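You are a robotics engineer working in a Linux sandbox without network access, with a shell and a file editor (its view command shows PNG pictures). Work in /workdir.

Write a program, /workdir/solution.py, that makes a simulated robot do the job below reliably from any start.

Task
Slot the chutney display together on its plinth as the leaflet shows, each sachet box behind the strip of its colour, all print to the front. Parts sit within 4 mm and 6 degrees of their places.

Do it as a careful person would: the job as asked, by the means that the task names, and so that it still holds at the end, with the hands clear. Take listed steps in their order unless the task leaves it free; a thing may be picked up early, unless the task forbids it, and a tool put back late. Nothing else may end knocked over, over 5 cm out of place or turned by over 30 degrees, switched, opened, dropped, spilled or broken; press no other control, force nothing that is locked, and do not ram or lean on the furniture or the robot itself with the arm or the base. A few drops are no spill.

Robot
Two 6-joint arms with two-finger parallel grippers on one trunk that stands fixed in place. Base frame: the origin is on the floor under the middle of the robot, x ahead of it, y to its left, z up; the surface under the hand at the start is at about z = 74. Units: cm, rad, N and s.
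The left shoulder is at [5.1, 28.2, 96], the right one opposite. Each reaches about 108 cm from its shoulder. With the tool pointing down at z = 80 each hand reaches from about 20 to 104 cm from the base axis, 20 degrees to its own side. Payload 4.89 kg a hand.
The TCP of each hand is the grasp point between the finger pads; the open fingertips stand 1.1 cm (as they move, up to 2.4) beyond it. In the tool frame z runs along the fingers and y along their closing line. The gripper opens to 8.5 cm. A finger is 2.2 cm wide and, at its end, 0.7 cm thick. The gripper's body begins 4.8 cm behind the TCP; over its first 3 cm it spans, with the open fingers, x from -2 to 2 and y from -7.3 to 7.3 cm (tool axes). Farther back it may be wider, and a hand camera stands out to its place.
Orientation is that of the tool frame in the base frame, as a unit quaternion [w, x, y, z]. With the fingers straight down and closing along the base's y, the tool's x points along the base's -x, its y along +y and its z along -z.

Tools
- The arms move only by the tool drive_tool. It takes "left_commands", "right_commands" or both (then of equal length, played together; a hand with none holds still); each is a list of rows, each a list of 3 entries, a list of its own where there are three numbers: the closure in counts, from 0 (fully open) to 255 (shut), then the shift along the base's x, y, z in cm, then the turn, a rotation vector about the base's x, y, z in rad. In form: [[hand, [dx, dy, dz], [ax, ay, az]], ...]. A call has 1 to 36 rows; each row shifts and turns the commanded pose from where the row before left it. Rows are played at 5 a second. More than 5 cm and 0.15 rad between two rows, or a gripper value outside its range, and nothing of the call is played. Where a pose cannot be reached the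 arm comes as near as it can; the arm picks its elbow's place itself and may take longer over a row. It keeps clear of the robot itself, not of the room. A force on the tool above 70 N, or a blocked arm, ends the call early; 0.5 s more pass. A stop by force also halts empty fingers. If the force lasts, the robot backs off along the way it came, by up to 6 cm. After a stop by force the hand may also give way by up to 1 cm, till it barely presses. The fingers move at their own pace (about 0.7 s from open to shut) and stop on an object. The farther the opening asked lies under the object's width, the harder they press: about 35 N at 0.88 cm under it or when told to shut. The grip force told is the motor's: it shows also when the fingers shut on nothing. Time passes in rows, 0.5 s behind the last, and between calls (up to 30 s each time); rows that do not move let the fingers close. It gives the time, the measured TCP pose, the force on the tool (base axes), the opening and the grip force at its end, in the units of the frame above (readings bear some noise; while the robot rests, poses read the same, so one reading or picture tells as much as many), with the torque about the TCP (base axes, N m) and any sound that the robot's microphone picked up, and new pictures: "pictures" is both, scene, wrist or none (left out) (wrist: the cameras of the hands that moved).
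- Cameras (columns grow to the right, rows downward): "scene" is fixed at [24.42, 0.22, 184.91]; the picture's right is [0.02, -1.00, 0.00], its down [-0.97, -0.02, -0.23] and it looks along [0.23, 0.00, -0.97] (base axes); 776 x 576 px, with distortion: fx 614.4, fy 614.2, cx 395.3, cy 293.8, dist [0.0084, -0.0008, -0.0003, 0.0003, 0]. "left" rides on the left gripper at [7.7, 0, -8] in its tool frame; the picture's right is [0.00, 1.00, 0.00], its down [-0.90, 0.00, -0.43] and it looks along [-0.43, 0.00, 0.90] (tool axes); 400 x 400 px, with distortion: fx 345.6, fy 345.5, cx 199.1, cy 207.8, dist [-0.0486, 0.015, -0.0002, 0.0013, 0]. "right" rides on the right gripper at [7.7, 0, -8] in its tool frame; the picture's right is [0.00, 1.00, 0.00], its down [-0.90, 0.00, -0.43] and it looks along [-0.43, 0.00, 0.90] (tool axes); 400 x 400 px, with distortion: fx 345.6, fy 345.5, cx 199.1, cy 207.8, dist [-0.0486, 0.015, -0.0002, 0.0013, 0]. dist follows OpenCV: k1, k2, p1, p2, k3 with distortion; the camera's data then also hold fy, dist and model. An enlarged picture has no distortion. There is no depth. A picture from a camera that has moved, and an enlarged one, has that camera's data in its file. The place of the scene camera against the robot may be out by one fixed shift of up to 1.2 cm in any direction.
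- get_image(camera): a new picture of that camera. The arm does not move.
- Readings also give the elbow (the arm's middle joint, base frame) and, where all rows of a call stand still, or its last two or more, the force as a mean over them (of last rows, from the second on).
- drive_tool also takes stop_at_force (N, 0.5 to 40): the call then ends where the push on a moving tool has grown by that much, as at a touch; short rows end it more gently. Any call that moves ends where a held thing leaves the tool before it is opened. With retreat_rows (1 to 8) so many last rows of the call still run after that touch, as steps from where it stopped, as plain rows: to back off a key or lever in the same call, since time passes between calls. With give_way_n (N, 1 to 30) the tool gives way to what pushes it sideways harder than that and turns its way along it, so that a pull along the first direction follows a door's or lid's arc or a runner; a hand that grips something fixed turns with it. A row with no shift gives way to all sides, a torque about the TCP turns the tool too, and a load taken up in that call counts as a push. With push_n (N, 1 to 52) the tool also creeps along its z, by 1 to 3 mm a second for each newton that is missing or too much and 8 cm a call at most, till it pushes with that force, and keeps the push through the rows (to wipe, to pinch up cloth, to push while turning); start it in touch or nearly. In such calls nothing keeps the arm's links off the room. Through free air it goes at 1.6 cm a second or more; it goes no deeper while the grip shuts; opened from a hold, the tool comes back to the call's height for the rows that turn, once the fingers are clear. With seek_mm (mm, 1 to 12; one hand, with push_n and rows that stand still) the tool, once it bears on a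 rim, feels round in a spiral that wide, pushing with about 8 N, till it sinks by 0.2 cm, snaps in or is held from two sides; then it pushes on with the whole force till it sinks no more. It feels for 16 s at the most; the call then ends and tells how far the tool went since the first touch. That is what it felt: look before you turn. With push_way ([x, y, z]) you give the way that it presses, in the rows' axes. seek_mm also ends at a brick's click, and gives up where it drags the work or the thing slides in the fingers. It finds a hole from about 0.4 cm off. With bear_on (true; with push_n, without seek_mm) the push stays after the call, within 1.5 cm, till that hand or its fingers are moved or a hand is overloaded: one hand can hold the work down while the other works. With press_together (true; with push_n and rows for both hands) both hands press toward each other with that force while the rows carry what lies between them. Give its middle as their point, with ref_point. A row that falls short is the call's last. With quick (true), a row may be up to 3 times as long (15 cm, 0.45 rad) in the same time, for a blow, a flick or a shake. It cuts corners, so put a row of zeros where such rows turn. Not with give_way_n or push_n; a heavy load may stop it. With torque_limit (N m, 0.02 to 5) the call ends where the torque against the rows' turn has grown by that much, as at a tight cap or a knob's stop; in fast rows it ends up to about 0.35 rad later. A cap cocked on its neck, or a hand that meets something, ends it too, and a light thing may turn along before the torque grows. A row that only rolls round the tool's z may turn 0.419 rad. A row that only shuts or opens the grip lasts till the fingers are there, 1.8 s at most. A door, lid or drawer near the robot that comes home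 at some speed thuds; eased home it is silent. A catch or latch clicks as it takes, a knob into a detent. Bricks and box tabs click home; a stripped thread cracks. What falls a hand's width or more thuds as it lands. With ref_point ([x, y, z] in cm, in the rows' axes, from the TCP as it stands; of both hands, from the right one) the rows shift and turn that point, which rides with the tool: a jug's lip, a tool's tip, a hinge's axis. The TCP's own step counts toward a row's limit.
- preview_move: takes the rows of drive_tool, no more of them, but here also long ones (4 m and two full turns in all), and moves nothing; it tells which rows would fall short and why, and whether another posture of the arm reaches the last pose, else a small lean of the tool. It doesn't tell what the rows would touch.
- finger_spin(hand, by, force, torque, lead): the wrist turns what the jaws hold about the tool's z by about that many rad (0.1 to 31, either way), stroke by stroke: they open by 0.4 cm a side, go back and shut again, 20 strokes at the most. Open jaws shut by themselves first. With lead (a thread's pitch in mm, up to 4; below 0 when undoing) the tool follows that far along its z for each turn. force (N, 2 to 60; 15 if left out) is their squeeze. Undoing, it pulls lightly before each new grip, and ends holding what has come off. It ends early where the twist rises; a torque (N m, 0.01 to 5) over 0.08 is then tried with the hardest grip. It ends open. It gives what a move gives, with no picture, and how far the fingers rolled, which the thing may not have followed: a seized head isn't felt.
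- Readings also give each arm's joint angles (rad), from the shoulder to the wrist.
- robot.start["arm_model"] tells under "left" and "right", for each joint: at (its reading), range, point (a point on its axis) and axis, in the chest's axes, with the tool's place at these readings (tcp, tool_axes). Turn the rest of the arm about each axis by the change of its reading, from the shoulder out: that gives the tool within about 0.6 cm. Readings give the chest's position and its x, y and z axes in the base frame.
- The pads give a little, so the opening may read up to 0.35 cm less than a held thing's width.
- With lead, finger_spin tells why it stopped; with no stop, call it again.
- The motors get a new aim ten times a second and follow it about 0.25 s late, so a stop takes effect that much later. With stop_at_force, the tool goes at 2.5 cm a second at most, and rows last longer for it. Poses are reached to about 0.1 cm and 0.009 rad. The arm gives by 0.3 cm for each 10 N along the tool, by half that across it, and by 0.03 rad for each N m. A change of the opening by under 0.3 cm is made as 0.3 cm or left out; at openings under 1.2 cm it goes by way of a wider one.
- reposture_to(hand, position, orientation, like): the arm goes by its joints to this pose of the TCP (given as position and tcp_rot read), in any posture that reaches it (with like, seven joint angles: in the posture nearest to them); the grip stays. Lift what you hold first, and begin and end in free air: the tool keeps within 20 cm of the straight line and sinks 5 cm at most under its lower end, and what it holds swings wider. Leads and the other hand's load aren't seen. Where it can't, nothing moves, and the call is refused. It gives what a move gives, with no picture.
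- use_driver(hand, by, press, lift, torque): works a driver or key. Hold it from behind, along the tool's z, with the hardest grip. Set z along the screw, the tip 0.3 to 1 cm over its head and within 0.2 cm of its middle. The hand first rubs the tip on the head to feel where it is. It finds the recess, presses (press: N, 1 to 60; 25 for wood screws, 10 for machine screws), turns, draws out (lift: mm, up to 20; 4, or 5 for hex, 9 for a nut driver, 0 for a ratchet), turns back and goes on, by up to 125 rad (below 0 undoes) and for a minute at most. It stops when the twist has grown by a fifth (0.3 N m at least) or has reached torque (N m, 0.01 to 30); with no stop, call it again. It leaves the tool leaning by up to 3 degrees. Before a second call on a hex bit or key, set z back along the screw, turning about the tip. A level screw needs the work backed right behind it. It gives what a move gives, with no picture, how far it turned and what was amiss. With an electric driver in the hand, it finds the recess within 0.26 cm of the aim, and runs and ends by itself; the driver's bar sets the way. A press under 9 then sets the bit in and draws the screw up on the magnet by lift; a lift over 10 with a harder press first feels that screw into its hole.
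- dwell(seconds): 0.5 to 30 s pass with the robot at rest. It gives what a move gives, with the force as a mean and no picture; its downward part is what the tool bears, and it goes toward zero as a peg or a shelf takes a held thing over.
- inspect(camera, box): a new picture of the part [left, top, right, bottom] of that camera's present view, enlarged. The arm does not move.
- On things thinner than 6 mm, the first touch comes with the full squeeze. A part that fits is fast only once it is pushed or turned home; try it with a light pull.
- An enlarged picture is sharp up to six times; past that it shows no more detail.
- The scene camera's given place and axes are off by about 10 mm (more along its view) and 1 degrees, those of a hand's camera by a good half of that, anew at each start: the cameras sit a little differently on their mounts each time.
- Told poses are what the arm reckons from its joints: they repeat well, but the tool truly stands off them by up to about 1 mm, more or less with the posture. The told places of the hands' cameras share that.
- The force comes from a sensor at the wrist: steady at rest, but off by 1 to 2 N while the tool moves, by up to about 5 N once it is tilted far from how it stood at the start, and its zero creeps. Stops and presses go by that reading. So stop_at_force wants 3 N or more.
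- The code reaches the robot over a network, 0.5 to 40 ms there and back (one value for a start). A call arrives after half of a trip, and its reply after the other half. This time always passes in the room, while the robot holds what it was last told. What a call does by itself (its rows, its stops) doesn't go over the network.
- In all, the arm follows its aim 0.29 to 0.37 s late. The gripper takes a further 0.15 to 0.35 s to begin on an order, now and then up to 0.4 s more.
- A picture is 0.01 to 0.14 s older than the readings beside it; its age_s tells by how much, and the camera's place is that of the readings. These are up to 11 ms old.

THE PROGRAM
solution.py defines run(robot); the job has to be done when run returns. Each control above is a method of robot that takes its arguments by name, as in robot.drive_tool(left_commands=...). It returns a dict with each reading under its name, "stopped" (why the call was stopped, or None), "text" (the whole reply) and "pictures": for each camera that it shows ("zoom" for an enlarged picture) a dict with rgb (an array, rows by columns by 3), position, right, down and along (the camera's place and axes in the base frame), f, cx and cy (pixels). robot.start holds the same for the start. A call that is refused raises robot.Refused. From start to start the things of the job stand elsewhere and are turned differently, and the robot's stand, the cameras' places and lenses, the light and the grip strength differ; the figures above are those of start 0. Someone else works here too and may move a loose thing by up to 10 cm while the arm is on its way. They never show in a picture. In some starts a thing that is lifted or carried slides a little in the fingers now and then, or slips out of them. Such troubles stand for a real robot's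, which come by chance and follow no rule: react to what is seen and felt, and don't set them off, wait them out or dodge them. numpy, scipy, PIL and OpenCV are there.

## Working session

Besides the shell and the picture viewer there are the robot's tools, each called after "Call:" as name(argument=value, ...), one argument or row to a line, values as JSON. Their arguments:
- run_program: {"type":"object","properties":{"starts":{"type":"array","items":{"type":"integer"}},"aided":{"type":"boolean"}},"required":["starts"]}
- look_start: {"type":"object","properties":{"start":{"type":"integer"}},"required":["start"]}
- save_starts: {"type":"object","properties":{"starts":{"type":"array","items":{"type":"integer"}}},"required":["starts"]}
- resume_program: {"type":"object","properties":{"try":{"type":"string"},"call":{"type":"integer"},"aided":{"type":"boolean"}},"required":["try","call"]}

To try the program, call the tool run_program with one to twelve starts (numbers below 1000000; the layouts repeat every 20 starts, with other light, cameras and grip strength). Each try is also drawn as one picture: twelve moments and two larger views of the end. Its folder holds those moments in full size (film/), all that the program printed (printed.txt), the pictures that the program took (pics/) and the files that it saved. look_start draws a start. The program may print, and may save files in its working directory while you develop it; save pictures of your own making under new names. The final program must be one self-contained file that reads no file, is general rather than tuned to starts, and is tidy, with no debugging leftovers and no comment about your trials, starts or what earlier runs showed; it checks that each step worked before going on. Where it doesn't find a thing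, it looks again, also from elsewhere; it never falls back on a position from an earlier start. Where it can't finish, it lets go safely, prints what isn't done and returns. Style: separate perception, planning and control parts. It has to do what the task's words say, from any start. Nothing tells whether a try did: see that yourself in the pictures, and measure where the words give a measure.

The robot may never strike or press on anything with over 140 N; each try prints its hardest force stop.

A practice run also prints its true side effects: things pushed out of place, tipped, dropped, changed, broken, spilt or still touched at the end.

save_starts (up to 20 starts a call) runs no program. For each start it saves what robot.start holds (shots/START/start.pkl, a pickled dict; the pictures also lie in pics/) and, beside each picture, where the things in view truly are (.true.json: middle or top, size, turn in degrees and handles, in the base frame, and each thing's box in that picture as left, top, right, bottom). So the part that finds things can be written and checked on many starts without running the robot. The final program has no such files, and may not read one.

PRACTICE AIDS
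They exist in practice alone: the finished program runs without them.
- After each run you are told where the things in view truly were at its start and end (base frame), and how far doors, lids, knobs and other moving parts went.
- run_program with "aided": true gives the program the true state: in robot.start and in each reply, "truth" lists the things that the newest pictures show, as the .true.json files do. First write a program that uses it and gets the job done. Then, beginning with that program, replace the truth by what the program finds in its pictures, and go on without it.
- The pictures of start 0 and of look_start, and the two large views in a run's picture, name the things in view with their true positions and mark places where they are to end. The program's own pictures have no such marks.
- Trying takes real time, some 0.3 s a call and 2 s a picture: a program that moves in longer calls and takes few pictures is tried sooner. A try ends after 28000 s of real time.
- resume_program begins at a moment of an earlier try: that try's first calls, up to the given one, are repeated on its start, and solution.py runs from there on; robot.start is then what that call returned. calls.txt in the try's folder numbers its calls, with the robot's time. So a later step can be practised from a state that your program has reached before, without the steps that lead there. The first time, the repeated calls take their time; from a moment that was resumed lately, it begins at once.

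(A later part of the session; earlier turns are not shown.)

View /tmp/a.png

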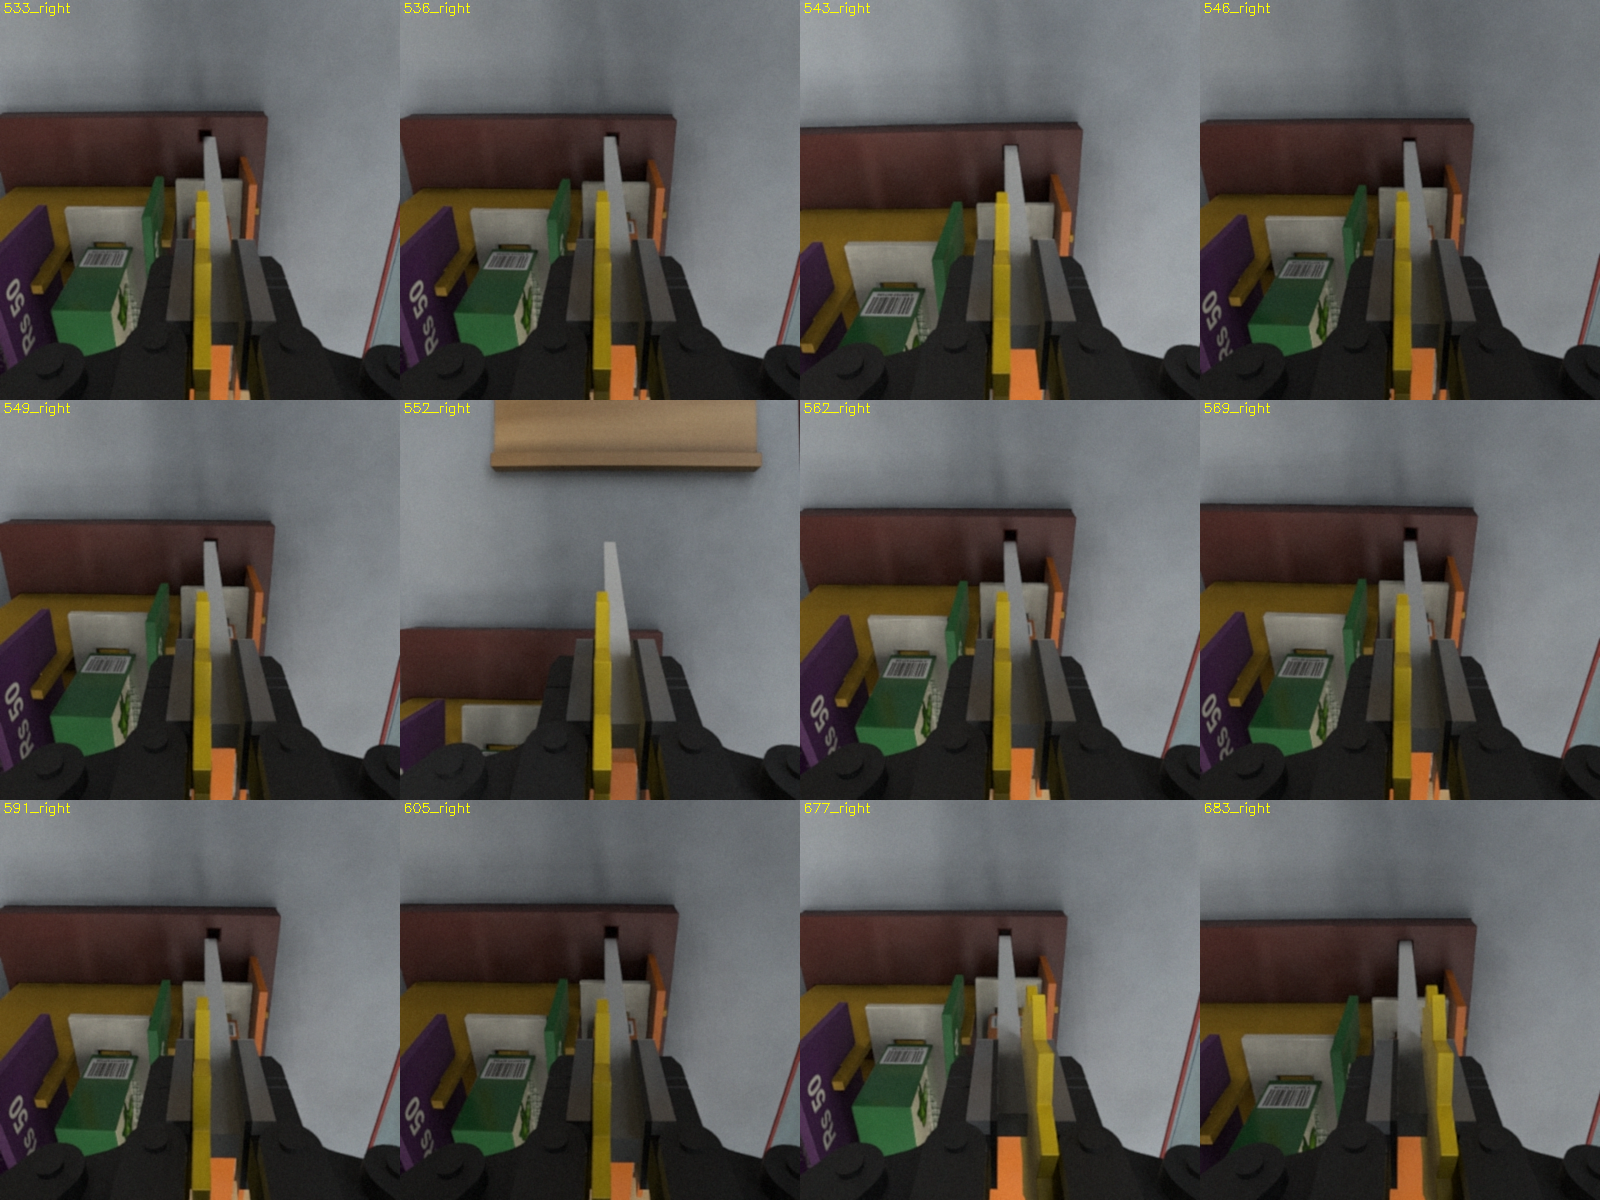

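```bash
cd /workdir && D=runs/068_start58/pics; f(){ ls $D/$1_*.png; }; python3 dev/mont.py /tmp/a.png 4 400 $(f 518) $(f 523) $(f 628) $(f 640) $(f 667) $(f 688) $(f 692) $(f 700); grep -v '#DEV$' src/30_perception.py
```

```text
# ======================================================================================
# Perception
# ======================================================================================

# Ranges of hue (degrees) and saturation, once the table top is balanced to grey.
COLOURS = {
    "maroon": (-6, 18, 0.26, 0.56),
    "red": (-4, 14, 0.50, 1.1),
    "orange": (17, 30, 0.57, 1.1),
    "gold": (35, 52, 0.58, 1.1),
    "yellow": (43, 60, 0.66, 1.1),
    "green": (72, 155, 0.20, 1.1),
    "purple": (275, 345, 0.15, 1.1),
    "cream": (22, 62, 0.085, 0.27),
    "wood": (24, 44, 0.26, 0.58),
}
GLARE = (240, 236, 190)  # the red, green and blue from which on overexposure washes out the hue of cream
GLARE_DRIFT = 8.0        # degrees by which other hues may rise where the red is overexposed
MIN_CONTRAST = 0.06
PIXEL_NOISE = 0.8


def table_tint(rgb):
    """The commonest nearly grey colour in a picture of the table."""
    pixels = rgb[::4, ::4].reshape(-1, 3) + 1.0
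    pixels = pixels[(pixels.min(1) > 40) & (pixels.max(1) < 250)]
    chroma = np.log(pixels / pixels[:, [1]])
    middle = np.array([-0.05, 0.0, 0.1])
    for radius in (0.25, 0.15, 0.1, 0.07):
        distance = np.linalg.norm(chroma - middle, axis=1)
        middle = np.median(chroma[distance <= max(radius, np.percentile(distance, 5))], axis=0)
    return np.exp(middle)


def colour_likeness(hsv, glare, colour):
    """glare tells, from 0 to 1 for each channel of each pixel, whether it is overexposed."""
    hue_from, hue_to, sat_from, sat_to = COLOURS[colour]
    hue_to = hue_to + GLARE_DRIFT * glare[..., 0]
    hue, saturation, value = cv2.split(hsv)
    hue_off = np.abs((hue - (hue_from + hue_to) / 2 + 180) % 360 - 180) - (hue_to - hue_from) / 2
    sat_off = np.maximum((sat_from - saturation) / (0.3 * sat_from), (saturation - sat_to) / 0.1)
    likeness = np.clip(0.5 - hue_off / 8, 0, 1) * np.clip(0.5 - sat_off, 0, 1) * np.clip(value / 8 - 1, 0, 1)
    return np.maximum(likeness, glare.min(2)) if colour == "cream" else likeness


def sample(image, pixels):
    """The image's values at an array (rows, columns, 2) of pixels."""
    pixels = pixels.astype(np.float32)
    return cv2.remap(image, pixels[..., 0], pixels[..., 1], cv2.INTER_CUBIC, borderMode=cv2.BORDER_REPLICATE)


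def disc(radius):
    return cv2.getStructuringElement(cv2.MORPH_ELLIPSE, (2 * radius + 1,) * 2)


class Joint:
    """One link in a chain of poses. With a spread (3 shifts, 3 turns) a fit may change it."""

    def __init__(self, T, spread=None):
        self.T = T.copy()
        self.loosen(spread)

    def loosen(self, spread):
        """Takes the present value as what is expected, give or take the spread."""
        self.prior = self.T.copy()
        self.spread = None if spread is None else np.maximum(np.array(spread, float), 1e-5)


def chain_pose(chain):
    T = np.eye(4)
    for joint in chain:
        T = T @ joint.T
    return T


class Body:
    """A shape of one colour at the end of a chain of poses. A holder may hide its foot."""

    def __init__(self, shape, colour, *chain, sunk=0.0):
        self.shape, self.colour, self.chain = shape, colour, chain
        self.exposed = shape.points[:, 2] > sunk if sunk else np.ones(len(shape.points), bool)

    @property
    def pose(self):
        return chain_pose(self.chain)

    @property
    def centre(self):
        return apply(self.pose, self.shape.centre)

    @property
    def corners(self):
        return apply(self.pose, self.shape.corners)


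class View:
    """A picture of a hand camera. Its chain is the told pose and the error of the mount.

    The screens are the robot's own parts that may stand in the picture. Without a tint, the
    camera's colour cast is taken from the picture itself.
    """

    def __init__(self, picture, mount, screens=(), tint=None):
        self.focal = np.array([picture["f"], picture.get("fy", picture["f"])])
        self.middle = np.array([picture["cx"], picture["cy"]])
        self.lens = np.array([[self.focal[0], 0, self.middle[0]], [0, self.focal[1], self.middle[1]], [0, 0, 1]])
        told = pose_from_axes(*(picture[key] for key in ("position", "right", "down", "along")))
        self.chain = (Joint(pose(told[:3, 3], turn_of(told))), mount)
        self.screens = list(screens)
        self.tint = table_tint(picture["rgb"]) if tint is None else tint
        image = cv2.GaussianBlur(picture["rgb"].astype(np.float32), (0, 0), 0.6) / np.float32(self.tint)
        self.size = np.array(image.shape[1::-1])
        if "dist" in picture:
            maps = cv2.initUndistortRectifyMap(self.lens, np.array(picture["dist"], float), None, self.lens,
                                               image.shape[1::-1], cv2.CV_32FC1)
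            image = np.maximum(sample(image, np.dstack(maps)), 0)
        self.image = image
        smooth = cv2.GaussianBlur(image, (0, 0), 0.7)
        self.hsv = cv2.cvtColor(smooth, cv2.COLOR_RGB2HSV)
        self.glare = np.clip((smooth * np.float32(self.tint) - np.float32(GLARE)) / 8, 0, 1)
        self._likeness = {}

    @property
    def pose(self):
        return chain_pose(self.chain)

    @property
    def eye(self):
        return self.pose[:3, 3]

    def project(self, points):
        """Pixels of points in the base frame."""
        local = apply(inverse(self.pose), points)
        return self.middle + self.focal * local[..., :2] / np.maximum(local[..., 2:], 0.1)

    def cast(self, pixels, height):
        """The points at this height that the pixels show."""
        rays = np.column_stack([(pixels - self.middle) / self.focal, np.ones(len(pixels))]) @ self.pose[:3, :3].T
        return self.eye + rays * (height - self.eye[2]) / np.minimum(rays[:, 2:], -0.05)

    def frames(self, pixels, margin=3):
        return np.all((pixels > margin) & (pixels < self.size - 1 - margin), axis=-1)

    def sees(self, points, bodies=()):
        """Which points are in the picture with neither a gripper nor one of the bodies before them."""
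        seen = self.frames(self.project(points))
        for body in list(bodies) + self.screens:
            if seen.any():
                back = inverse(body.pose)
                seen[seen] = ~body.shape.hides(apply(back, points[seen]), apply(back, self.eye))
        return seen

    def likeness(self, colour):
        """How well each pixel fits the colour, from 0 to 1."""
        if colour not in self._likeness:
            self._likeness[colour] = colour_likeness(self.hsv, self.glare, colour)
        return self._likeness[colour]


def facing_edges(shape, eye, focal, reach=0.5):
    """Which edge points face an eye given in the shape's frame, which are on the outline, and which show paint."""
    to_eye = eye - shape.points
    distance = np.linalg.norm(to_eye, axis=1)
    to_eye /= distance[:, None]
    facing = (shape.normals * to_eye).sum(2)
    outline = facing.min(0) <= 0
    keep = (facing.max(0) > 0) & (np.abs((shape.tangents * to_eye).sum(1)) < 0.96)
    # A crease is left out where the outline lies within a search's reach of it, in pixels.
    keep &= outline | (facing.min(0) * shape.thickness * focal / distance > reach + 1)
    return keep, outline, shape.painted & np.any((facing > 0) & shape.paint(*shape.rims.T).T, axis=0)


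class Matches:
    """A body's visible edge points in one view, each paired with an edge found in the picture."""

    STEP = 0.5

    def __init__(self, view, body, scene, reach):
        self.view, self.body = view, body
        shape, T = body.shape, body.pose
        points = apply(T, shape.points)
        keep, outline, painted = facing_edges(shape, apply(inverse(T), view.eye), view.focal[0], reach)
        keep &= body.exposed
        keep[keep] = view.sees(points[keep], [body] + [other for other in scene if other is not body])
        self.count = int(keep.sum())
        self.local = shape.points[keep]
        self.found = np.zeros(self.count, bool)
        self.pixels = view.project(points[keep])
        along, outward = (view.project(apply(T, self.local + 0.05 * way[keep])) - self.pixels
                          for way in (shape.tangents, shape.normals.sum(0)))
        along /= np.maximum(np.linalg.norm(along, axis=1, keepdims=True), 1e-9)
        self.normals = along[:, ::-1] * (1, -1)
        self.normals[(self.normals * outward).sum(1) < 0] *= -1
        if self.count:
            self._find_edges(along, outline[keep, None], painted[keep, None], reach)

    def _find_edges(self, along, outline, painted, reach):
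        offsets = np.arange(-reach - 1.5, reach + 1.6, self.STEP)
        line = self.pixels[:, None] + offsets[:, None] * self.normals[:, None]
        profile = np.mean([sample(self.view.image, line + k * along[:, None]) for k in (-1.2, 0, 1.2)], axis=0)
        change = profile[:, 4:] - profile[:, :-4]
        slope = np.linalg.norm(change, axis=2) / (profile.mean(axis=(1, 2))[:, None] + 30)
        before, peak, after = slope[:, :-2], slope[:, 1:-1], slope[:, 2:]
        offsets, line = offsets[3:-3], line[:, 3:-3]
        inside, outside = (np.clip(sample(self.view.likeness(self.body.colour), line + k * self.normals[:, None]), 0, 1)
                           for k in (-2.2, 2.2))
        possible = ~painted | (np.where(outline, inside, np.maximum(inside, outside)) > 0.15)
        typical = np.where(outline, inside * (1 - outside), np.minimum(inside, outside))
        merit = peak / (peak + 0.2) * (0.5 + typical) * np.exp(-(offsets / reach) ** 2)
        merit *= possible & (peak >= before) & (peak > after) & (peak > MIN_CONTRAST)
        best = merit.argmax(1)
        at = np.arange(self.count), best
        self.found = merit[at] > 0
        bend = np.minimum(before[at] - 2 * peak[at] + after[at], -1e-9)
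        offset = offsets[best] + self.STEP * np.clip((before[at] - after[at]) / (2 * bend), -0.5, 0.5)
        self.pixels = self.pixels + offset[:, None] * self.normals
        self.trust = np.where(self.found, peak[at] / (peak[at] + 0.1), 0)

    def misfit(self, points=None):
        """How many pixels each edge point lies off its edge."""
        points = apply(self.body.pose, self.local) if points is None else points
        return ((self.view.project(points) - self.pixels) * self.normals).sum(1)

    @property
    def hits(self):
        pixels_per_cm = self.view.focal[0] / np.linalg.norm(apply(self.body.pose, self.local) - self.view.eye, axis=1)
        return int((self.found & (np.abs(self.misfit()) < np.maximum(1.2, 0.07 * pixels_per_cm))).sum())

    def equations(self, columns, scale):
        """Normal equations for the free joints, with outliers weighed down."""
        points = apply(self.body.pose, self.local)
        misfit = self.misfit(points)
        slope = np.column_stack([(self.misfit(points + 0.01 * e) - misfit) / 0.01 for e in np.eye(3)])
        J = np.zeros((self.count, 6 * len(columns)))
        for chain, sign in ((self.body.chain, 1), (self.view.chain, -1)):
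            for k, joint in enumerate(chain):
                if joint in columns:
                    F = chain_pose(chain[:k + 1])
                    turning = np.cross(points - F[:3, 3], slope)
                    J[:, columns[joint]] += sign * np.hstack([slope @ F[:3, :3], turning @ F[:3, :3]])
        weight = self.trust / (1 + (misfit / scale) ** 2) ** 2 / PIXEL_NOISE ** 2
        return J.T @ (J * weight[:, None]), J.T @ (misfit * weight)


def fit(views, bodies, scene=(), reaches=(4, 3, 2, 2), only=None):
    """Moves all free joints, or only the one, so that the bodies' edges lie on those in the views.

    Each round looks for edges within its reach, in pixels. The scene holds further bodies that
    may hide them. Returns the last round's matches.
    """
    chains = [thing.chain for thing in list(views) + list(bodies)]
    free = dict.fromkeys(joint for chain in chains for joint in chain
                         if joint.spread is not None and only in (None, joint))
    columns = {joint: slice(6 * k, 6 * k + 6) for k, joint in enumerate(free)}
    scene = list(dict.fromkeys(list(bodies) + list(scene)))
    for reach in reaches:
        matches = [Matches(view, body, scene, reach) for view in views for body in bodies]
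        for _ in range(3 if free else 0):
            H = np.diag(np.concatenate([joint.spread ** -2 for joint in free]))
            g = H @ np.concatenate([difference(joint.prior, joint.T) for joint in free])
            for match in matches:
                if match.count:
                    dH, dg = match.equations(columns, 0.6 * reach)
                    H, g = H + dH, g + dg
            step = -np.linalg.solve(H, g)
            for joint, column in columns.items():
                joint.T = joint.T @ pose(*step[column].reshape(2, 3))
    return matches


def support(matches, *bodies, view=None):
    """The share of the bodies' visible edge points that lie on edges, and their number."""
    own = [match for match in matches if match.body in bodies and view in (None, match.view)]
    hits = sum(match.hits for match in own)
    return hits / max(1, sum(match.count for match in own)), hits


def follow_slide(views, body, scene):
    """Fits a body that may have slid or turned on the second joint of its chain. The first view shows it best."""
    joint, start = body.chain[1], body.chain[1].T
    results = []
    for turn in (None, 0, 0.2, -0.2, 0.45, -0.45):
        joint.T = start @ pose(turn=(0, turn or 0, 0))
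        if turn is not None:
            fit(views[:1], [body], scene, (22, 16, 12, 9), only=joint)
            fit(views, [body], scene, (14, 10), only=joint)
        matches = fit(views, [body], scene, (7, 5, 3, 2), only=joint)
        results.append((support(matches, body)[0], joint.T))
        if results[-1][0] > 0.85:
            break
    joint.T = max(results, key=lambda result: result[0])[1]


def fit_with_display(views, body, display, scene):
    """Fits the display and a body by it, first each alone and then both together."""
    fit(views, display, scene + [body], (7, 5, 3))
    follow_slide(views, body, scene)
    return fit(views, display + [body], scene, (4, 3, 2, 2))


def edge_maps(view, colour, slack):
    """For 8 directions, how near each pixel is to an edge of that direction beside the colour."""
    image = np.log(cv2.GaussianBlur(view.image, (0, 0), 0.8) + 25)
    gx, gy = (cv2.Sobel(image, cv2.CV_32F, *order) / 8 for order in ((1, 0), (0, 1)))
    xx, yy, xy = (gx * gx).sum(2), (gy * gy).sum(2), (gx * gy).sum(2)
    direction = np.arctan2(2 * xy, xx - yy) / 2
    strength = np.clip(np.sqrt(xx + yy) / 0.05 - 0.3, 0, 1) * cv2.dilate(view.likeness(colour), disc(3))
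    maps = []
    for k in range(8):
        response = cv2.GaussianBlur(strength * np.cos(direction - k * np.pi / 8) ** 12, (0, 0), 1.0)
        graded = (cv2.dilate(response, disc(slack)) + cv2.dilate(response, disc(slack // 2))) / 2
        maps.append(np.pad(graded, 1))
    return np.array(maps, np.float32)


def candidates(view, pattern, slack=5, count=8):
    """Likely poses of a body that lies like the pattern, anywhere and turned any way."""
    shape, colour, rest = pattern.shape, pattern.colour, pattern.pose
    anchor = apply(rest, shape.anchor)
    mask = cv2.morphologyEx((view.likeness(colour) > 0.4).astype(np.uint8), cv2.MORPH_OPEN, disc(1))
    spots = view.cast(np.argwhere(cv2.dilate(mask, disc(2))[::2, ::2])[:, ::-1] * 2.0, anchor[2])
    pitch = 0.12 * slack
    spots = np.unique(np.round(spots[:, :2] / pitch), axis=0) * pitch
    spots = spots[np.linalg.norm(spots - view.eye[:2], axis=1) < 55]
    maps = edge_maps(view, colour, slack)
    camera = view.lens @ inverse(view.pose)[:3]
    tiles = np.floor(spots / 10)
    found = []
    for tile in np.unique(tiles, axis=0):
        group = spots[(tiles == tile).all(1)]
        middle = group.mean(0)
        moves = ((group - middle) @ camera[:, :2].T).astype(np.float32)
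        for yaw in np.arange(-np.pi, np.pi, 0.014 * slack):
            T = upright(*middle, 0, yaw) @ shifted(rest, (-anchor[0], -anchor[1], 0))
            keep = facing_edges(shape, apply(inverse(T), view.eye), view.focal[0])[0]
            keep = np.flatnonzero(keep & shape.painted & pattern.exposed)
            keep = keep[np.linspace(0, len(keep) - 1, 60).astype(int)]
            points = apply(T, shape.points[keep])
            along = view.project(points + 0.05 * shape.tangents[keep] @ T[:3, :3].T) - view.project(points)
            bins = np.round(np.arctan2(-along[:, 0], along[:, 1]) * 8 / np.pi).astype(int) % 8
            rays = moves[:, None] + (points @ camera[:, :3].T + camera[:, 3]).astype(np.float32)
            pixels = np.clip(rays[..., :2] / np.maximum(rays[..., 2:], 1) + 1.5, 0, view.size + 1).astype(int)
            scores = maps[bins, pixels[..., 1], pixels[..., 0]].mean(1)
            for best in np.argsort(-scores)[:3]:
                found.append((scores[best], shifted(T, (*(group[best] - middle), 0))))
    poses = []
    for score, T in sorted(found, key=lambda entry: -entry[0]):
        if score < 0.2 or len(poses) == count:
            break
        if not any(same_spot(shape, T, other, 1.2) for other in poses):
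            poses.append(T)
    return poses


def same_spot(shape, first, second, margin):
    """Whether the shape fills the same room at both poses, whichever way round."""
    a, b = apply(first, shape.corners), apply(second, shape.corners)
    if shape is RIB:
        return np.linalg.norm(a - b, axis=1).max() < margin
    return np.linalg.norm(a[:, None] - b, axis=2).min(1).max() < margin


def coverage(view, body, scene, paint=None):
    """The share of the body's visible painted surface near its edges that has its colour."""
    shape = body.shape
    facing = ((apply(inverse(body.pose), view.eye) - shape.rims) * shape.normals).sum(2) > 0
    points = apply(body.pose, shape.rims[facing & (paint or shape.paint)(*shape.rims.T).T & body.exposed])
    points = points[view.sees(points, set(scene) | {body})]
    if not len(points):
        return 0.0
    return float(np.mean(sample(cv2.dilate(view.likeness(body.colour), disc(1)), view.project(points)[None]) > 0.3))


def print_share(view, body, scene):
    """The share of print on the long face that the view sees, and whether that is the face towards -y.

    None where the view shows too little of either face.
    """
    x0, x1, z0, z1 = body.shape.print_area
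    eye = apply(inverse(body.pose), view.eye) - (0, 0, (z0 + z1) / 2)
    front = eye[1] < 0
    face = body.shape.prisms[0]
    x, z = np.meshgrid(np.linspace(x0, x1, 90), np.linspace(z0, z1, 14))
    y = face.lower[1] if front else face.upper[1]
    points = apply(body.pose, np.column_stack([x.ravel(), np.full(x.size, y), z.ravel()]))
    seen = view.sees(points, scene)
    if abs(eye[1]) < 0.22 * np.linalg.norm(eye) or seen.mean() < 0.4:
        return None
    colours = np.log(np.maximum(sample(view.image, view.project(points[seen])[None])[0], 0) + 10)
    chroma = colours - colours.mean(1, keepdims=True)
    plain = np.median(chroma, axis=0)
    odd = np.linalg.norm(chroma - plain, axis=1) > 0.05 + 0.3 * np.linalg.norm(plain)
    return float(odd.mean()), front


def print_agrees(views, body, scene):
    """From 1, where the views show print on the body's front only, to -1, where they show it on its back."""
    if body.shape.print_area is None or body.shape is FLAG:
        return 0
    seen = [print_share(view, body, scene) for view in views]
    votes = [1 if (share > 0.04) == front else -1 for share, front in filter(None, seen)]
    return np.mean(votes) if votes else 0


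def label_agrees(views, body, scene):
    """From 1, where the views show the grey labels on a box's ends by its foot, to -1, where it is upside down."""
    votes = []
    for view in views if body.shape in (BOX, SQUEEZED_BOX, FLATTENED_BOX) else ():
        end = apply(inverse(body.pose), view.eye)[0]
        spots = apply(body.pose, [(np.sign(end) * BOX.upper[0], 0, z) for z in (LABEL_HEIGHT, 5.6 - LABEL_HEIGHT)])
        if abs(end) > 13 and view.sees(spots, scene).all():
            low, high = sample(view.hsv[..., 1], view.project(spots)[None])[0]
            votes.append(np.clip((high - low) / 0.15, -1, 1))
    return np.mean(votes) if votes else 0


def lies_loose(shape):
    """How far a first guess at the pose of a part that stands somewhere may be out."""
    lean = 0.002 if shape in (TREAD, BOX) else 0.04 if shape is FLAG else 0.02
    return [1.0, 1.0, 0.08, lean, 0.02 if shape is FLAG else 0.002, 0.1]


def confirmed(views, matches, body, scene):
    """Whether each view bears the fitted body out by its edges and its colour, which blurs on a star's points."""
    for view in views:
        share, hits = support(matches, body, view=view)
        if share < 0.6 or hits < 15 or coverage(view, body, scene) < (0.52 if body.shape is FLAG else 0.72):
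            return False
    return True


def well_shown(view, body):
    """Whether most of the body is in the picture, and more of it than an edge.

    The header has to show its face, since any red trim looks like its edge.
    """
    shape = body.shape
    eye = unit(apply(inverse(body.pose), view.eye) - shape.centre)
    size = shape.upper - shape.lower
    breadth = np.abs(eye) @ (size.prod() / size) / size.max()
    in_view = view.sees(apply(body.pose, shape.points[shape.painted])).mean()
    return breadth > (4.0 if shape is HEADER else 1.2) and in_view > 0.75


def stored(part, T):
    """A loose body of this part's sort in its holder."""
    return Body(part.kind.shape, part.colour, Joint(T, lies_loose(part.kind.shape)), sunk=part.kind.sunk)


def held(part, tool, in_hand):
    """The part as a body between the pads, where it may slide and swing."""
    slide = (0.5, 0.015, 0.5, 0.03 if part.kind is TREADS else 0.006, 0.05, 0.005)
    shape = part.kind.shape
    if shape is BOX:
        shape = SQUEEZED_BOX if abs(in_hand[1, 1]) > 0.5 else FLATTENED_BOX
    return Body(shape, part.colour, Joint(tool), Joint(np.eye(4), slide), Joint(in_hand))


def next_slots(part, table, scene):
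    """The poses in which a board would stand beside the known ones, either way round."""
    boards = [body for body in scene if {body.shape, part.kind.shape} <= {RIB, STRIP, HEADER}]
    return [upright(*apply(board.pose, (0, y, 0))[:2], table + part.kind.rest, yaw_of(board.pose) + turn)
            for board, y, turn in itertools.product(boards, (-STAND_PITCH, STAND_PITCH), (0, np.pi))]


def find(view, wanted, table, scene):
    """The bodies that the view shows and that are not in the scene yet, the clearest first.

    wanted lists parts, each with how many of its sort there are at the most.
    """
    guesses = {stored(part, T): most for part, most in wanted for T in next_slots(part, table, scene)
               + candidates(view, stored(part, upright(0, 0, table + part.kind.rest)), count=8 * most)}
    found, rating = [], {}
    while True:
        known = list(scene) + found
        for guess in list(guesses):
            if guess not in rating:
                matches = fit([view], [guess], known, (7, 5, 3, 2))
                share, hits = support(matches, guess)
                good = hits > 35 and well_shown(view, guess) and confirmed([view], matches, guess, known)
                rating[guess] = share * (1 - 10 / hits) if good else 0
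            alike = sum(other.shape is guess.shape and other.colour == guess.colour for other in found)
            if alike >= guesses[guess] or any(overlaps(guess, other) for other in known):
                del guesses[guess]
        best = max(guesses, key=rating.get, default=None)
        if best is None or rating[best] < 0.68:
            return found
        found.append(best)
        rating = {guess: rating[guess] for guess in guesses if np.linalg.norm(guess.centre - best.centre) > 20}


def overlaps(first, second):
    """Whether two bodies claim the same room."""
    if np.linalg.norm(first.centre - second.centre) > first.shape.radius + second.shape.radius:
        return False
    points = apply(inverse(second.pose) @ first.pose, first.shape.points)
    return np.mean(second.shape.distance(points) < 0.6) > 0.15


def face_plinth_forward(views, plinth):
    """Turns the plinth's pose round if its flag hole shows at the opposite corner."""
    holes = np.array([[apply(plinth.pose @ turn, (FLAG_HOLE[0] + dx, FLAG_HOLE[1], PLINTH_TOP - 0.1))
                       for dx in (0, -2.2)] for turn in (np.eye(4), HALF_TURN)])
    darkening = np.zeros(2)
    for view in views:
        brightness = sample(view.hsv[..., 2], view.project(holes))
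        darkening += view.sees(holes[:, 0]) * (1 - brightness[:, 0] / np.maximum(brightness[:, 1], 1))
    if darkening[1] > darkening[0]:
        plinth.chain[0].T = plinth.pose @ HALF_TURN


def calibrate(views, mount, plinth):
    """Fits a camera's mount and the plinth to views from all round, the last of them from close by.

    Returns whether they agree.
    """
    mount.loosen([0.8, 0.8, 1.5, 0.02, 0.02, 0.02])
    plinth.chain[0].loosen([2, 2, 0.5, 0.0005, 0.0005, 0.1])
    fit(views[:-1], [plinth], reaches=(30, 24, 18, 14, 10, 8, 6, 4, 3))
    for view in views:
        view.chain[0].loosen([0.04] * 3 + [0.0008] * 3)
    matches = fit(views, [plinth], reaches=(8, 5, 3, 2, 2))
    agreed = all(support(matches, plinth, view=view)[0] > 0.65 for view in views)
    mount.loosen(None)
    face_plinth_forward(views, plinth)
    return agreed


def find_plinth(view, table):
    """The plinth as a camera that is not calibrated yet shows it, or None."""
    rated = []
    for T in candidates(view, Body(PLINTH, "maroon", Joint(upright(0, 0, table))), slack=9, count=4):
        guess = Body(PLINTH, "maroon", Joint(T, [2, 2, 2, 0.02, 0.02, 0.1]))
        share, hits = support(fit([view], [guess], reaches=(16, 12, 8, 5, 3, 2)), guess)
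        if share > 0.7 and hits > 150:
            rated.append((share * hits, guess.pose))
    if not rated:
        return None
    T = max(rated, key=lambda entry: entry[0])[1]
    return Body(PLINTH, "maroon", Joint(upright(*T[:2, 3], table, yaw_of(T))))


def follow_display(view, display):
    """Moves the display, plinth first, to where the view shows it. Returns whether it does show it."""
    joint = display[0].chain[0]
    rated = [(0.7, False, joint.T)]
    for T in candidates(view, display[0], slack=9, count=6):
        joint.T = T if T[:3, 0] @ rated[0][2][:3, 0] > 0 else T @ HALF_TURN
        joint.loosen([2, 2, 0.05, 0.0005, 0.0005, 0.1])
        share, hits = support(fit([view], display, reaches=(16, 12, 8, 5, 3, 2), only=joint), *display)
        rated.append((share * (hits > 150), True, joint.T))
    _, found, joint.T = max(rated, key=lambda entry: entry[0])
    return found


def refit(views, bodies, scene, reaches):
    """Measures loose bodies anew. Returns those that the views bear out; the others keep their poses."""
    for body in bodies:
        body.chain[0].loosen(lies_loose(body.shape))
    matches = fit(views, bodies, scene, reaches)
    found = [body for body in bodies if confirmed(views, matches, body, scene)]
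    for body in bodies:
        if body not in found:
            body.chain[0].T = body.chain[0].prior
    return found


def face_print_forward(view, body, scene):
    """Turns the body's pose round if its print is on the face towards +y. Returns whether it could tell."""
    seen = print_share(view, body, scene)
    if seen is None:
        return False
    share, front = seen
    if (share > 0.04) != front and body.shape is not FLAG:
        body.chain[0].T = body.pose @ HALF_TURN
    return True


def sits(body, place):
    """Whether the body is at the place, well within what the job allows.

    The flag goes by its foot. A squeezed box shows its height less well than the rest.
    """
    shape, T = body.shape, inverse(place) @ body.pose
    height = 0.6 if shape is SQUEEZED_BOX else 0.28
    foot = shape.points[shape.points[:, 2] < 0.01]
    middle = foot.mean(0) if shape is FLAG else shape.centre
    return (np.linalg.norm((apply(T, middle) - middle)[:2]) < 0.3
            and np.abs(apply(T, foot)[:, 2]).max() < height and np.linalg.norm(turn_of(T)) < np.radians(4))
```

View /tmp/a.png

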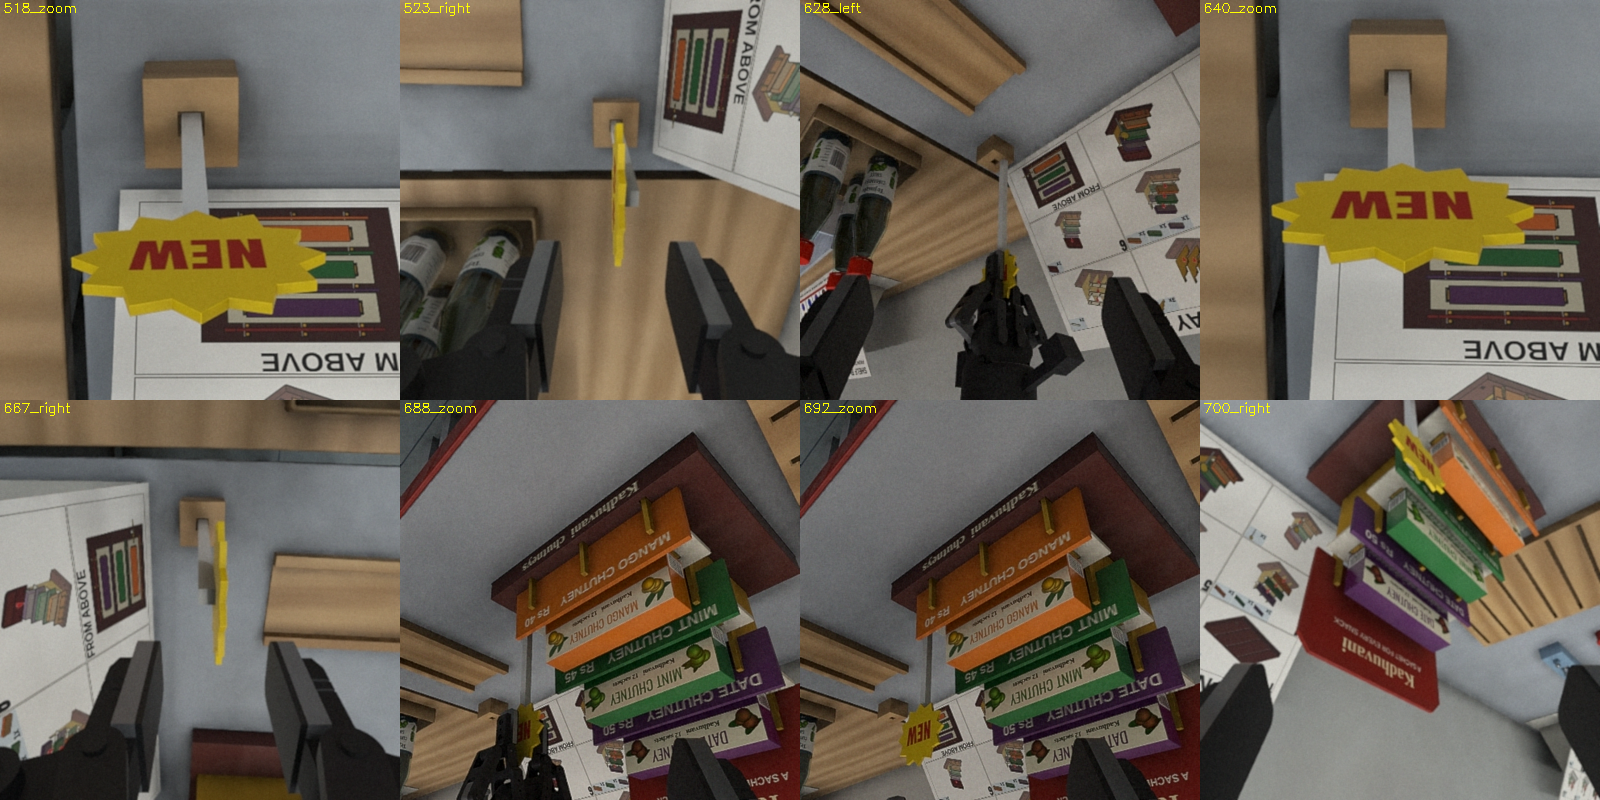

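```bash
cd /workdir && D=runs/068_start58/pics; python3 - <<'E'
import cv2,numpy as np,glob
D='/workdir/runs/068_start58/pics/'
ims=[]
for n in (645,648,652,655,658,661):
    f=glob.glob(D+'%d_*.png'%n)[0]; im=cv2.imread(f); ims.append(cv2.resize(im[120:400,60:340],(530,530),interpolation=cv2.INTER_CUBIC))
cv2.imwrite('/tmp/a.png',np.vstack([np.hstack(ims[:3]),np.hstack(ims[3:])]))
E
sed -n 1,122p src/20_kit.py; grep -n "FLAG" src/35_fallen.py src/40_planning.py src/45_grasps.py src/50_control.py; cat dev/ghost.py
```

```text
# ======================================================================================
# The kit
# ======================================================================================
# A part's frame has its origin in the middle of its foot, x along its length and z up.
# Print faces -y. So in the plinth's frame x runs to the onlooker's right and y to the back.

BOARD = 0.5                      # thickness of ribs, treads, strips and header
SLOT, CHAMFER = 0.6, 0.12        # of the grooves, notches and holes that take them
PLINTH_TOP = 2.5
GROOVE_FLOOR = 0.5
RIB_PLACES = (-7.5, 0.0, 7.5)    # along the plinth's x
STEP_FRONTS = (-9.9, -3.9, 2.1)  # along a rib
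STEP_HEIGHTS = (5.9, 10.4, 14.9)
NOTCH_BEHIND, NOTCH_DEPTH = 0.9, 1.5
TAB_BEHIND = 3.6
POST_MIDDLE, POST_TOP, POST_NOTCH_DEPTH = 9.0, 18.9, 2.0
STRIP_SLOT, HEADER_SLOT = 2.1, 2.0
FLAG_HOLE = (12.0, -6.0)
LABEL_HEIGHT = 1.4               # of the bar codes on a box's ends
STAND_PITCH = 5.0                # between the slots of the stand in which the boards come
STAND_SLOTS = STAND_PITCH * np.arange(-3, 4)
STAND_TOP = 2.0


def notch(middle, level, depth):
    """A stretch of outline with a notch whose mouth is chamfered; depth is signed."""
    left, right, inner = middle - SLOT / 2, middle + SLOT / 2, level + np.sign(depth) * CHAMFER
    return [(left - CHAMFER, level), (left, inner), (left, level + depth),
            (right, level + depth), (right, inner), (right + CHAMFER, level)]


def rib_shape():
    outline = [(9.9, 0), (-9.9, 0)]
    for front, height in zip(STEP_FRONTS, STEP_HEIGHTS):
        tab = front + TAB_BEHIND
        outline += [(front, height)] + notch(front + NOTCH_BEHIND, height, -NOTCH_DEPTH)
        outline += [(tab - 0.9, height), (tab - 0.9, height + 0.35), (tab - 0.75, height + 0.5),
                    (tab + 0.75, height + 0.5), (tab + 0.9, height + 0.35), (tab + 0.9, height),
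                    (front + 6, height)]
    outline += [(8.1, POST_TOP)] + notch(POST_MIDDLE, POST_TOP, -POST_NOTCH_DEPTH) + [(9.9, POST_TOP)]
    return Shape([Prism(outline, 1, -BOARD / 2, BOARD / 2)], anchor=(4.2, 0, 14.6))


def slotted_shape(height, slot, print_from, corner=0.0):
    outline = [(-10.5, 0)] + [p for x in RIB_PLACES for p in notch(x, 0, slot)] + [(10.5, 0)]
    if corner:
        outline += [(10.5, height - corner), (10.5 - corner, height),
                    (corner - 10.5, height), (-10.5, height - corner)]
    else:
        outline += [(10.5, height), (-10.5, height)]
    return Shape([Prism(outline, 1, -BOARD / 2, BOARD / 2)], print_area=(-8.5, 8.5, print_from, height - 0.7))


def throats(holes, top):
    """The edges that show of chamfered holes in a level face. Each hole is (x, y, width, length)."""
    rings = [rectangle(x - width / 2, x + width / 2, y - length / 2, y + length / 2) for x, y, width, length in holes]
    return [(np.r_[ring[k - 1], top - CHAMFER], np.r_[ring[k], top - CHAMFER], UP, UP)
            for ring in rings for k in range(4)]


def tread_shape():
    marks = throats([(x, 0, SLOT, 1.9) for x in RIB_PLACES], BOARD)
    return Shape([block((-10, 10), (-2.3, 2.3), (0, BOARD))], marks=marks, anchor=(1.5, 0, BOARD))


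def box_shape(depth, height):
    foot, top = 2.8 - height / 2, 2.8 + height / 2
    carton = block((-7.5, 7.5), (-depth / 2, depth / 2), (foot, top))
    return Shape([carton], paint=lambda x, y, z: z > top - 0.1, print_area=(-6.5, 6.5, 2.5, 5.0),
                 coat=lambda x, y, z: (np.abs(x) < 7.45) & ((y > 0.05 - depth / 2) | (z < 1.7)))


def plinth_shape():
    marks = throats([(x, 0, SLOT, 19.9) for x in RIB_PLACES] + [(*FLAG_HOLE, 0.9, 0.9)], PLINTH_TOP)
    return Shape([block((-13.5, 13.5), (-10.8, 10.8), (0, PLINTH_TOP))], 0.7, marks,
                 paint=lambda x, y, z: z > 2, anchor=(2, 0, PLINTH_TOP))


def stand_shape():
    marks = throats([(0, y, 21.2, SLOT) for y in STAND_SLOTS], STAND_TOP)
    return Shape([block((-11.5, 11.5), (-16.5, 16.5), (0, STAND_TOP))], 0.7, marks)


def flag_shape():
    angles = np.arange(24) * np.pi / 12
    radii = np.where(np.arange(24) % 2, 2.7, 3.4)
    star = np.column_stack([radii * np.sin(angles), 18.0 + radii * np.cos(angles)])
    return Shape([Prism(star, 1, -0.7, -0.4), block((-0.4, 0.4), (-0.4, 0.4), (0, 18.4))],
                 paint=lambda x, y, z: y < -0.41, coat=lambda x, y, z: (y < -0.41) | (np.abs(x) > 0.6),
                 anchor=(0, -0.55, 20.2), print_area=(-1.8, 1.8, 17.0, 19.0))


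PLINTH = plinth_shape()
RIB = rib_shape()
TREAD = tread_shape()
STRIP = slotted_shape(6.0, STRIP_SLOT, print_from=3.0)
HEADER = slotted_shape(13.0, HEADER_SLOT, print_from=7.0, corner=1.5)
BOX = box_shape(2.8, 5.6)
SQUEEZED_BOX, FLATTENED_BOX = box_shape(2.66, 5.6), box_shape(2.8, 5.06)  # the carton gives in the grip
FLAG = flag_shape()
STAND = stand_shape()


@dataclass(frozen=True, eq=False)
class Kind:
    """What is common to parts of one shape, and how they are handled."""
    shape: Shape
    rest: float       # height of its foot over the table where it is stored
    sunk: float       # how much of it a holder or its own shadow hides there
    grip: tuple       # where the fingertips go; a negative x is mirrored to the side away from the camera
    width: float      # between the pads
    squeeze: float    # how far under that width the fingers are sent
    slack: float      # and how far over it to let go
    entry: float      # how high over its place it may first touch the display
    push: float       # the force at which setting it down is stopped

    def squeeze_across(self, width):
        """The squeeze for a grip of any width. A carton gives the more, the wider the grip."""
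        return self.squeeze + (0.16 * (width - self.width) if self.shape is BOX else 0)

src/35_fallen.py:32:        points, areas = np.array(list(solid.patches(0.7 if self.shape is FLAG else 1.2))).transpose(1, 0, 2)
src/35_fallen.py:102:    count = 12 if shape is FLAG else 2
src/40_planning.py:99:    slant = np.radians(58 if part.kind in (HEADERS, FLAGS) else 50)
src/45_grasps.py:17:    FLAGS: ([(0, 0, z) for z in (7, 9, 11)], np.array([1.0, 0, 0]), 0.8),
src/45_grasps.py:56:        for shift, end in itertools.product((0,) if kind is FLAGS else shifts, (1, -1)):
src/45_grasps.py:128:    by_faces = [] if kind is FLAGS else list(grasps_by_faces(kind))
# replays calibration and the survey on a try's recorded pictures; lists finds that are not true
exec(open('/workdir/dev/tf.py').read())
import json, os, re, pickle
from PIL import Image
def pic(f):
    d=json.load(open(f.replace('.png','.json'))); d['rgb']=np.array(Image.open(f).convert('RGB')); return d
MOUNT=pose_from_axes(np.array([7.7,0,-8]),np.array([0,1.,0]),np.array([-.902,0,-.431]),np.array([-.431,0,.902]))
def mkview(f,mount,tint=None,width=8.5):
    p=pic(f); cam=pose_from_axes(*(p[k] for k in ('position','right','down','along')))
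    return View(p,mount,[Body(gripper_shape(width),None,Joint(cam@inverse(MOUNT)))],tint)
def calib(run):
    F=sorted(f for f in glob.glob(run+'/pics/*.png') if '/000_' not in f); F.sort(key=lambda f:int(os.path.basename(f).split('_')[0]))
    cache=run+'/calib.pk'
    if os.path.exists(cache):
        i,P,M,tints=pickle.load(open(cache,'rb'))
        return F,i,Body(PLINTH,'maroon',Joint(P)),{k:Joint(v) for k,v in M.items()},tints
    if not all('right' in f for f in F[:7]) or not all('left' in f for f in F[7:13]): return None
    mounts={k:Joint(np.eye(4)) for k in('left','right')}; tints={}
    plinth=find_plinth(mkview(F[0],mounts['right']),74.0)
    if plinth is None: return None
    for k,fs in (('right',F[1:7]),('left',F[7:13])):
        vs=[mkview(f,mounts[k]) for f in fs]; tints[k]=np.median([v.tint for v in vs],axis=0)
        if not calibrate(vs,mounts[k],plinth): return None
    pickle.dump((13,plinth.pose,{k:v.T for k,v in mounts.items()},tints),open(cache,'wb'))
    return F,13,plinth,mounts,tints
NAME={(RIB,'gold'):'stepped rib',(TREAD,'cream'):'display tread',(HEADER,'red'):'red header',(FLAG,'yellow'):'star flag'}
for c,n in (('orange','mango'),('green','mint'),('purple','date')): NAME[STRIP,c]=c+' front'; NAME[BOX,c]=n+' sachet'
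def truth(run):
    s=int(run.split('start')[-1])%20
    T={}
    for f in glob.glob('/workdir/shots/%d/pics/*.true.json'%s):
        for t in json.load(open(f))['things']: T[t['name'],tuple(t['centre'])]=t
    return list(T.values())
def wanted_all():
    need={}
    for p in PARTS: need.setdefault((p.kind,p.colour),[]).append(p)
    return [(ps[0],len(ps)) for ps in need.values()]
def breadth_of(view,body):
    s=body.shape; eye=unit(apply(inverse(body.pose),view.eye)-s.centre); size=s.upper-s.lower
    return np.abs(eye)@(size.prod()/size)/size.max()
if __name__=='__main__':
  for run in sys.argv[1:]:
    r=calib(run)
    if r is None: print(run,'skipped'); continue
    F,i,plinth,mounts,tints=r; T=truth(run); out=[]; seen={}
    for k,f in enumerate(F[i:i+8]):
        if 'zoom' in f: break
        side='left' if 'left' in f else 'right'; v=mkview(f,mounts[side],tints[side])
        for b in find(v,wanted_all(),plinth.pose[2,3],[plinth]):
            name=NAME[b.shape,b.colour]
            d=min([np.linalg.norm((b.centre-t['centre'])[:2]) for t in T if t['name'].startswith(name)],default=99)
            m=[Matches(v,b,[plinth],2)]
            if d>1.2: out.append('  FALSE %s in %s at %s off %.1f breadth %.1f support %.2f/%d cover %.2f'%(name,os.path.basename(f),b.centre,d,breadth_of(v,b),*support(m,b),coverage(v,b,[plinth])))
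            elif b.shape is HEADER: seen[k]=round(breadth_of(v,b),1)
    print(os.path.basename(run),'views',k,'header breadth',seen,flush=True)
    for o in out: print(o,flush=True)
```

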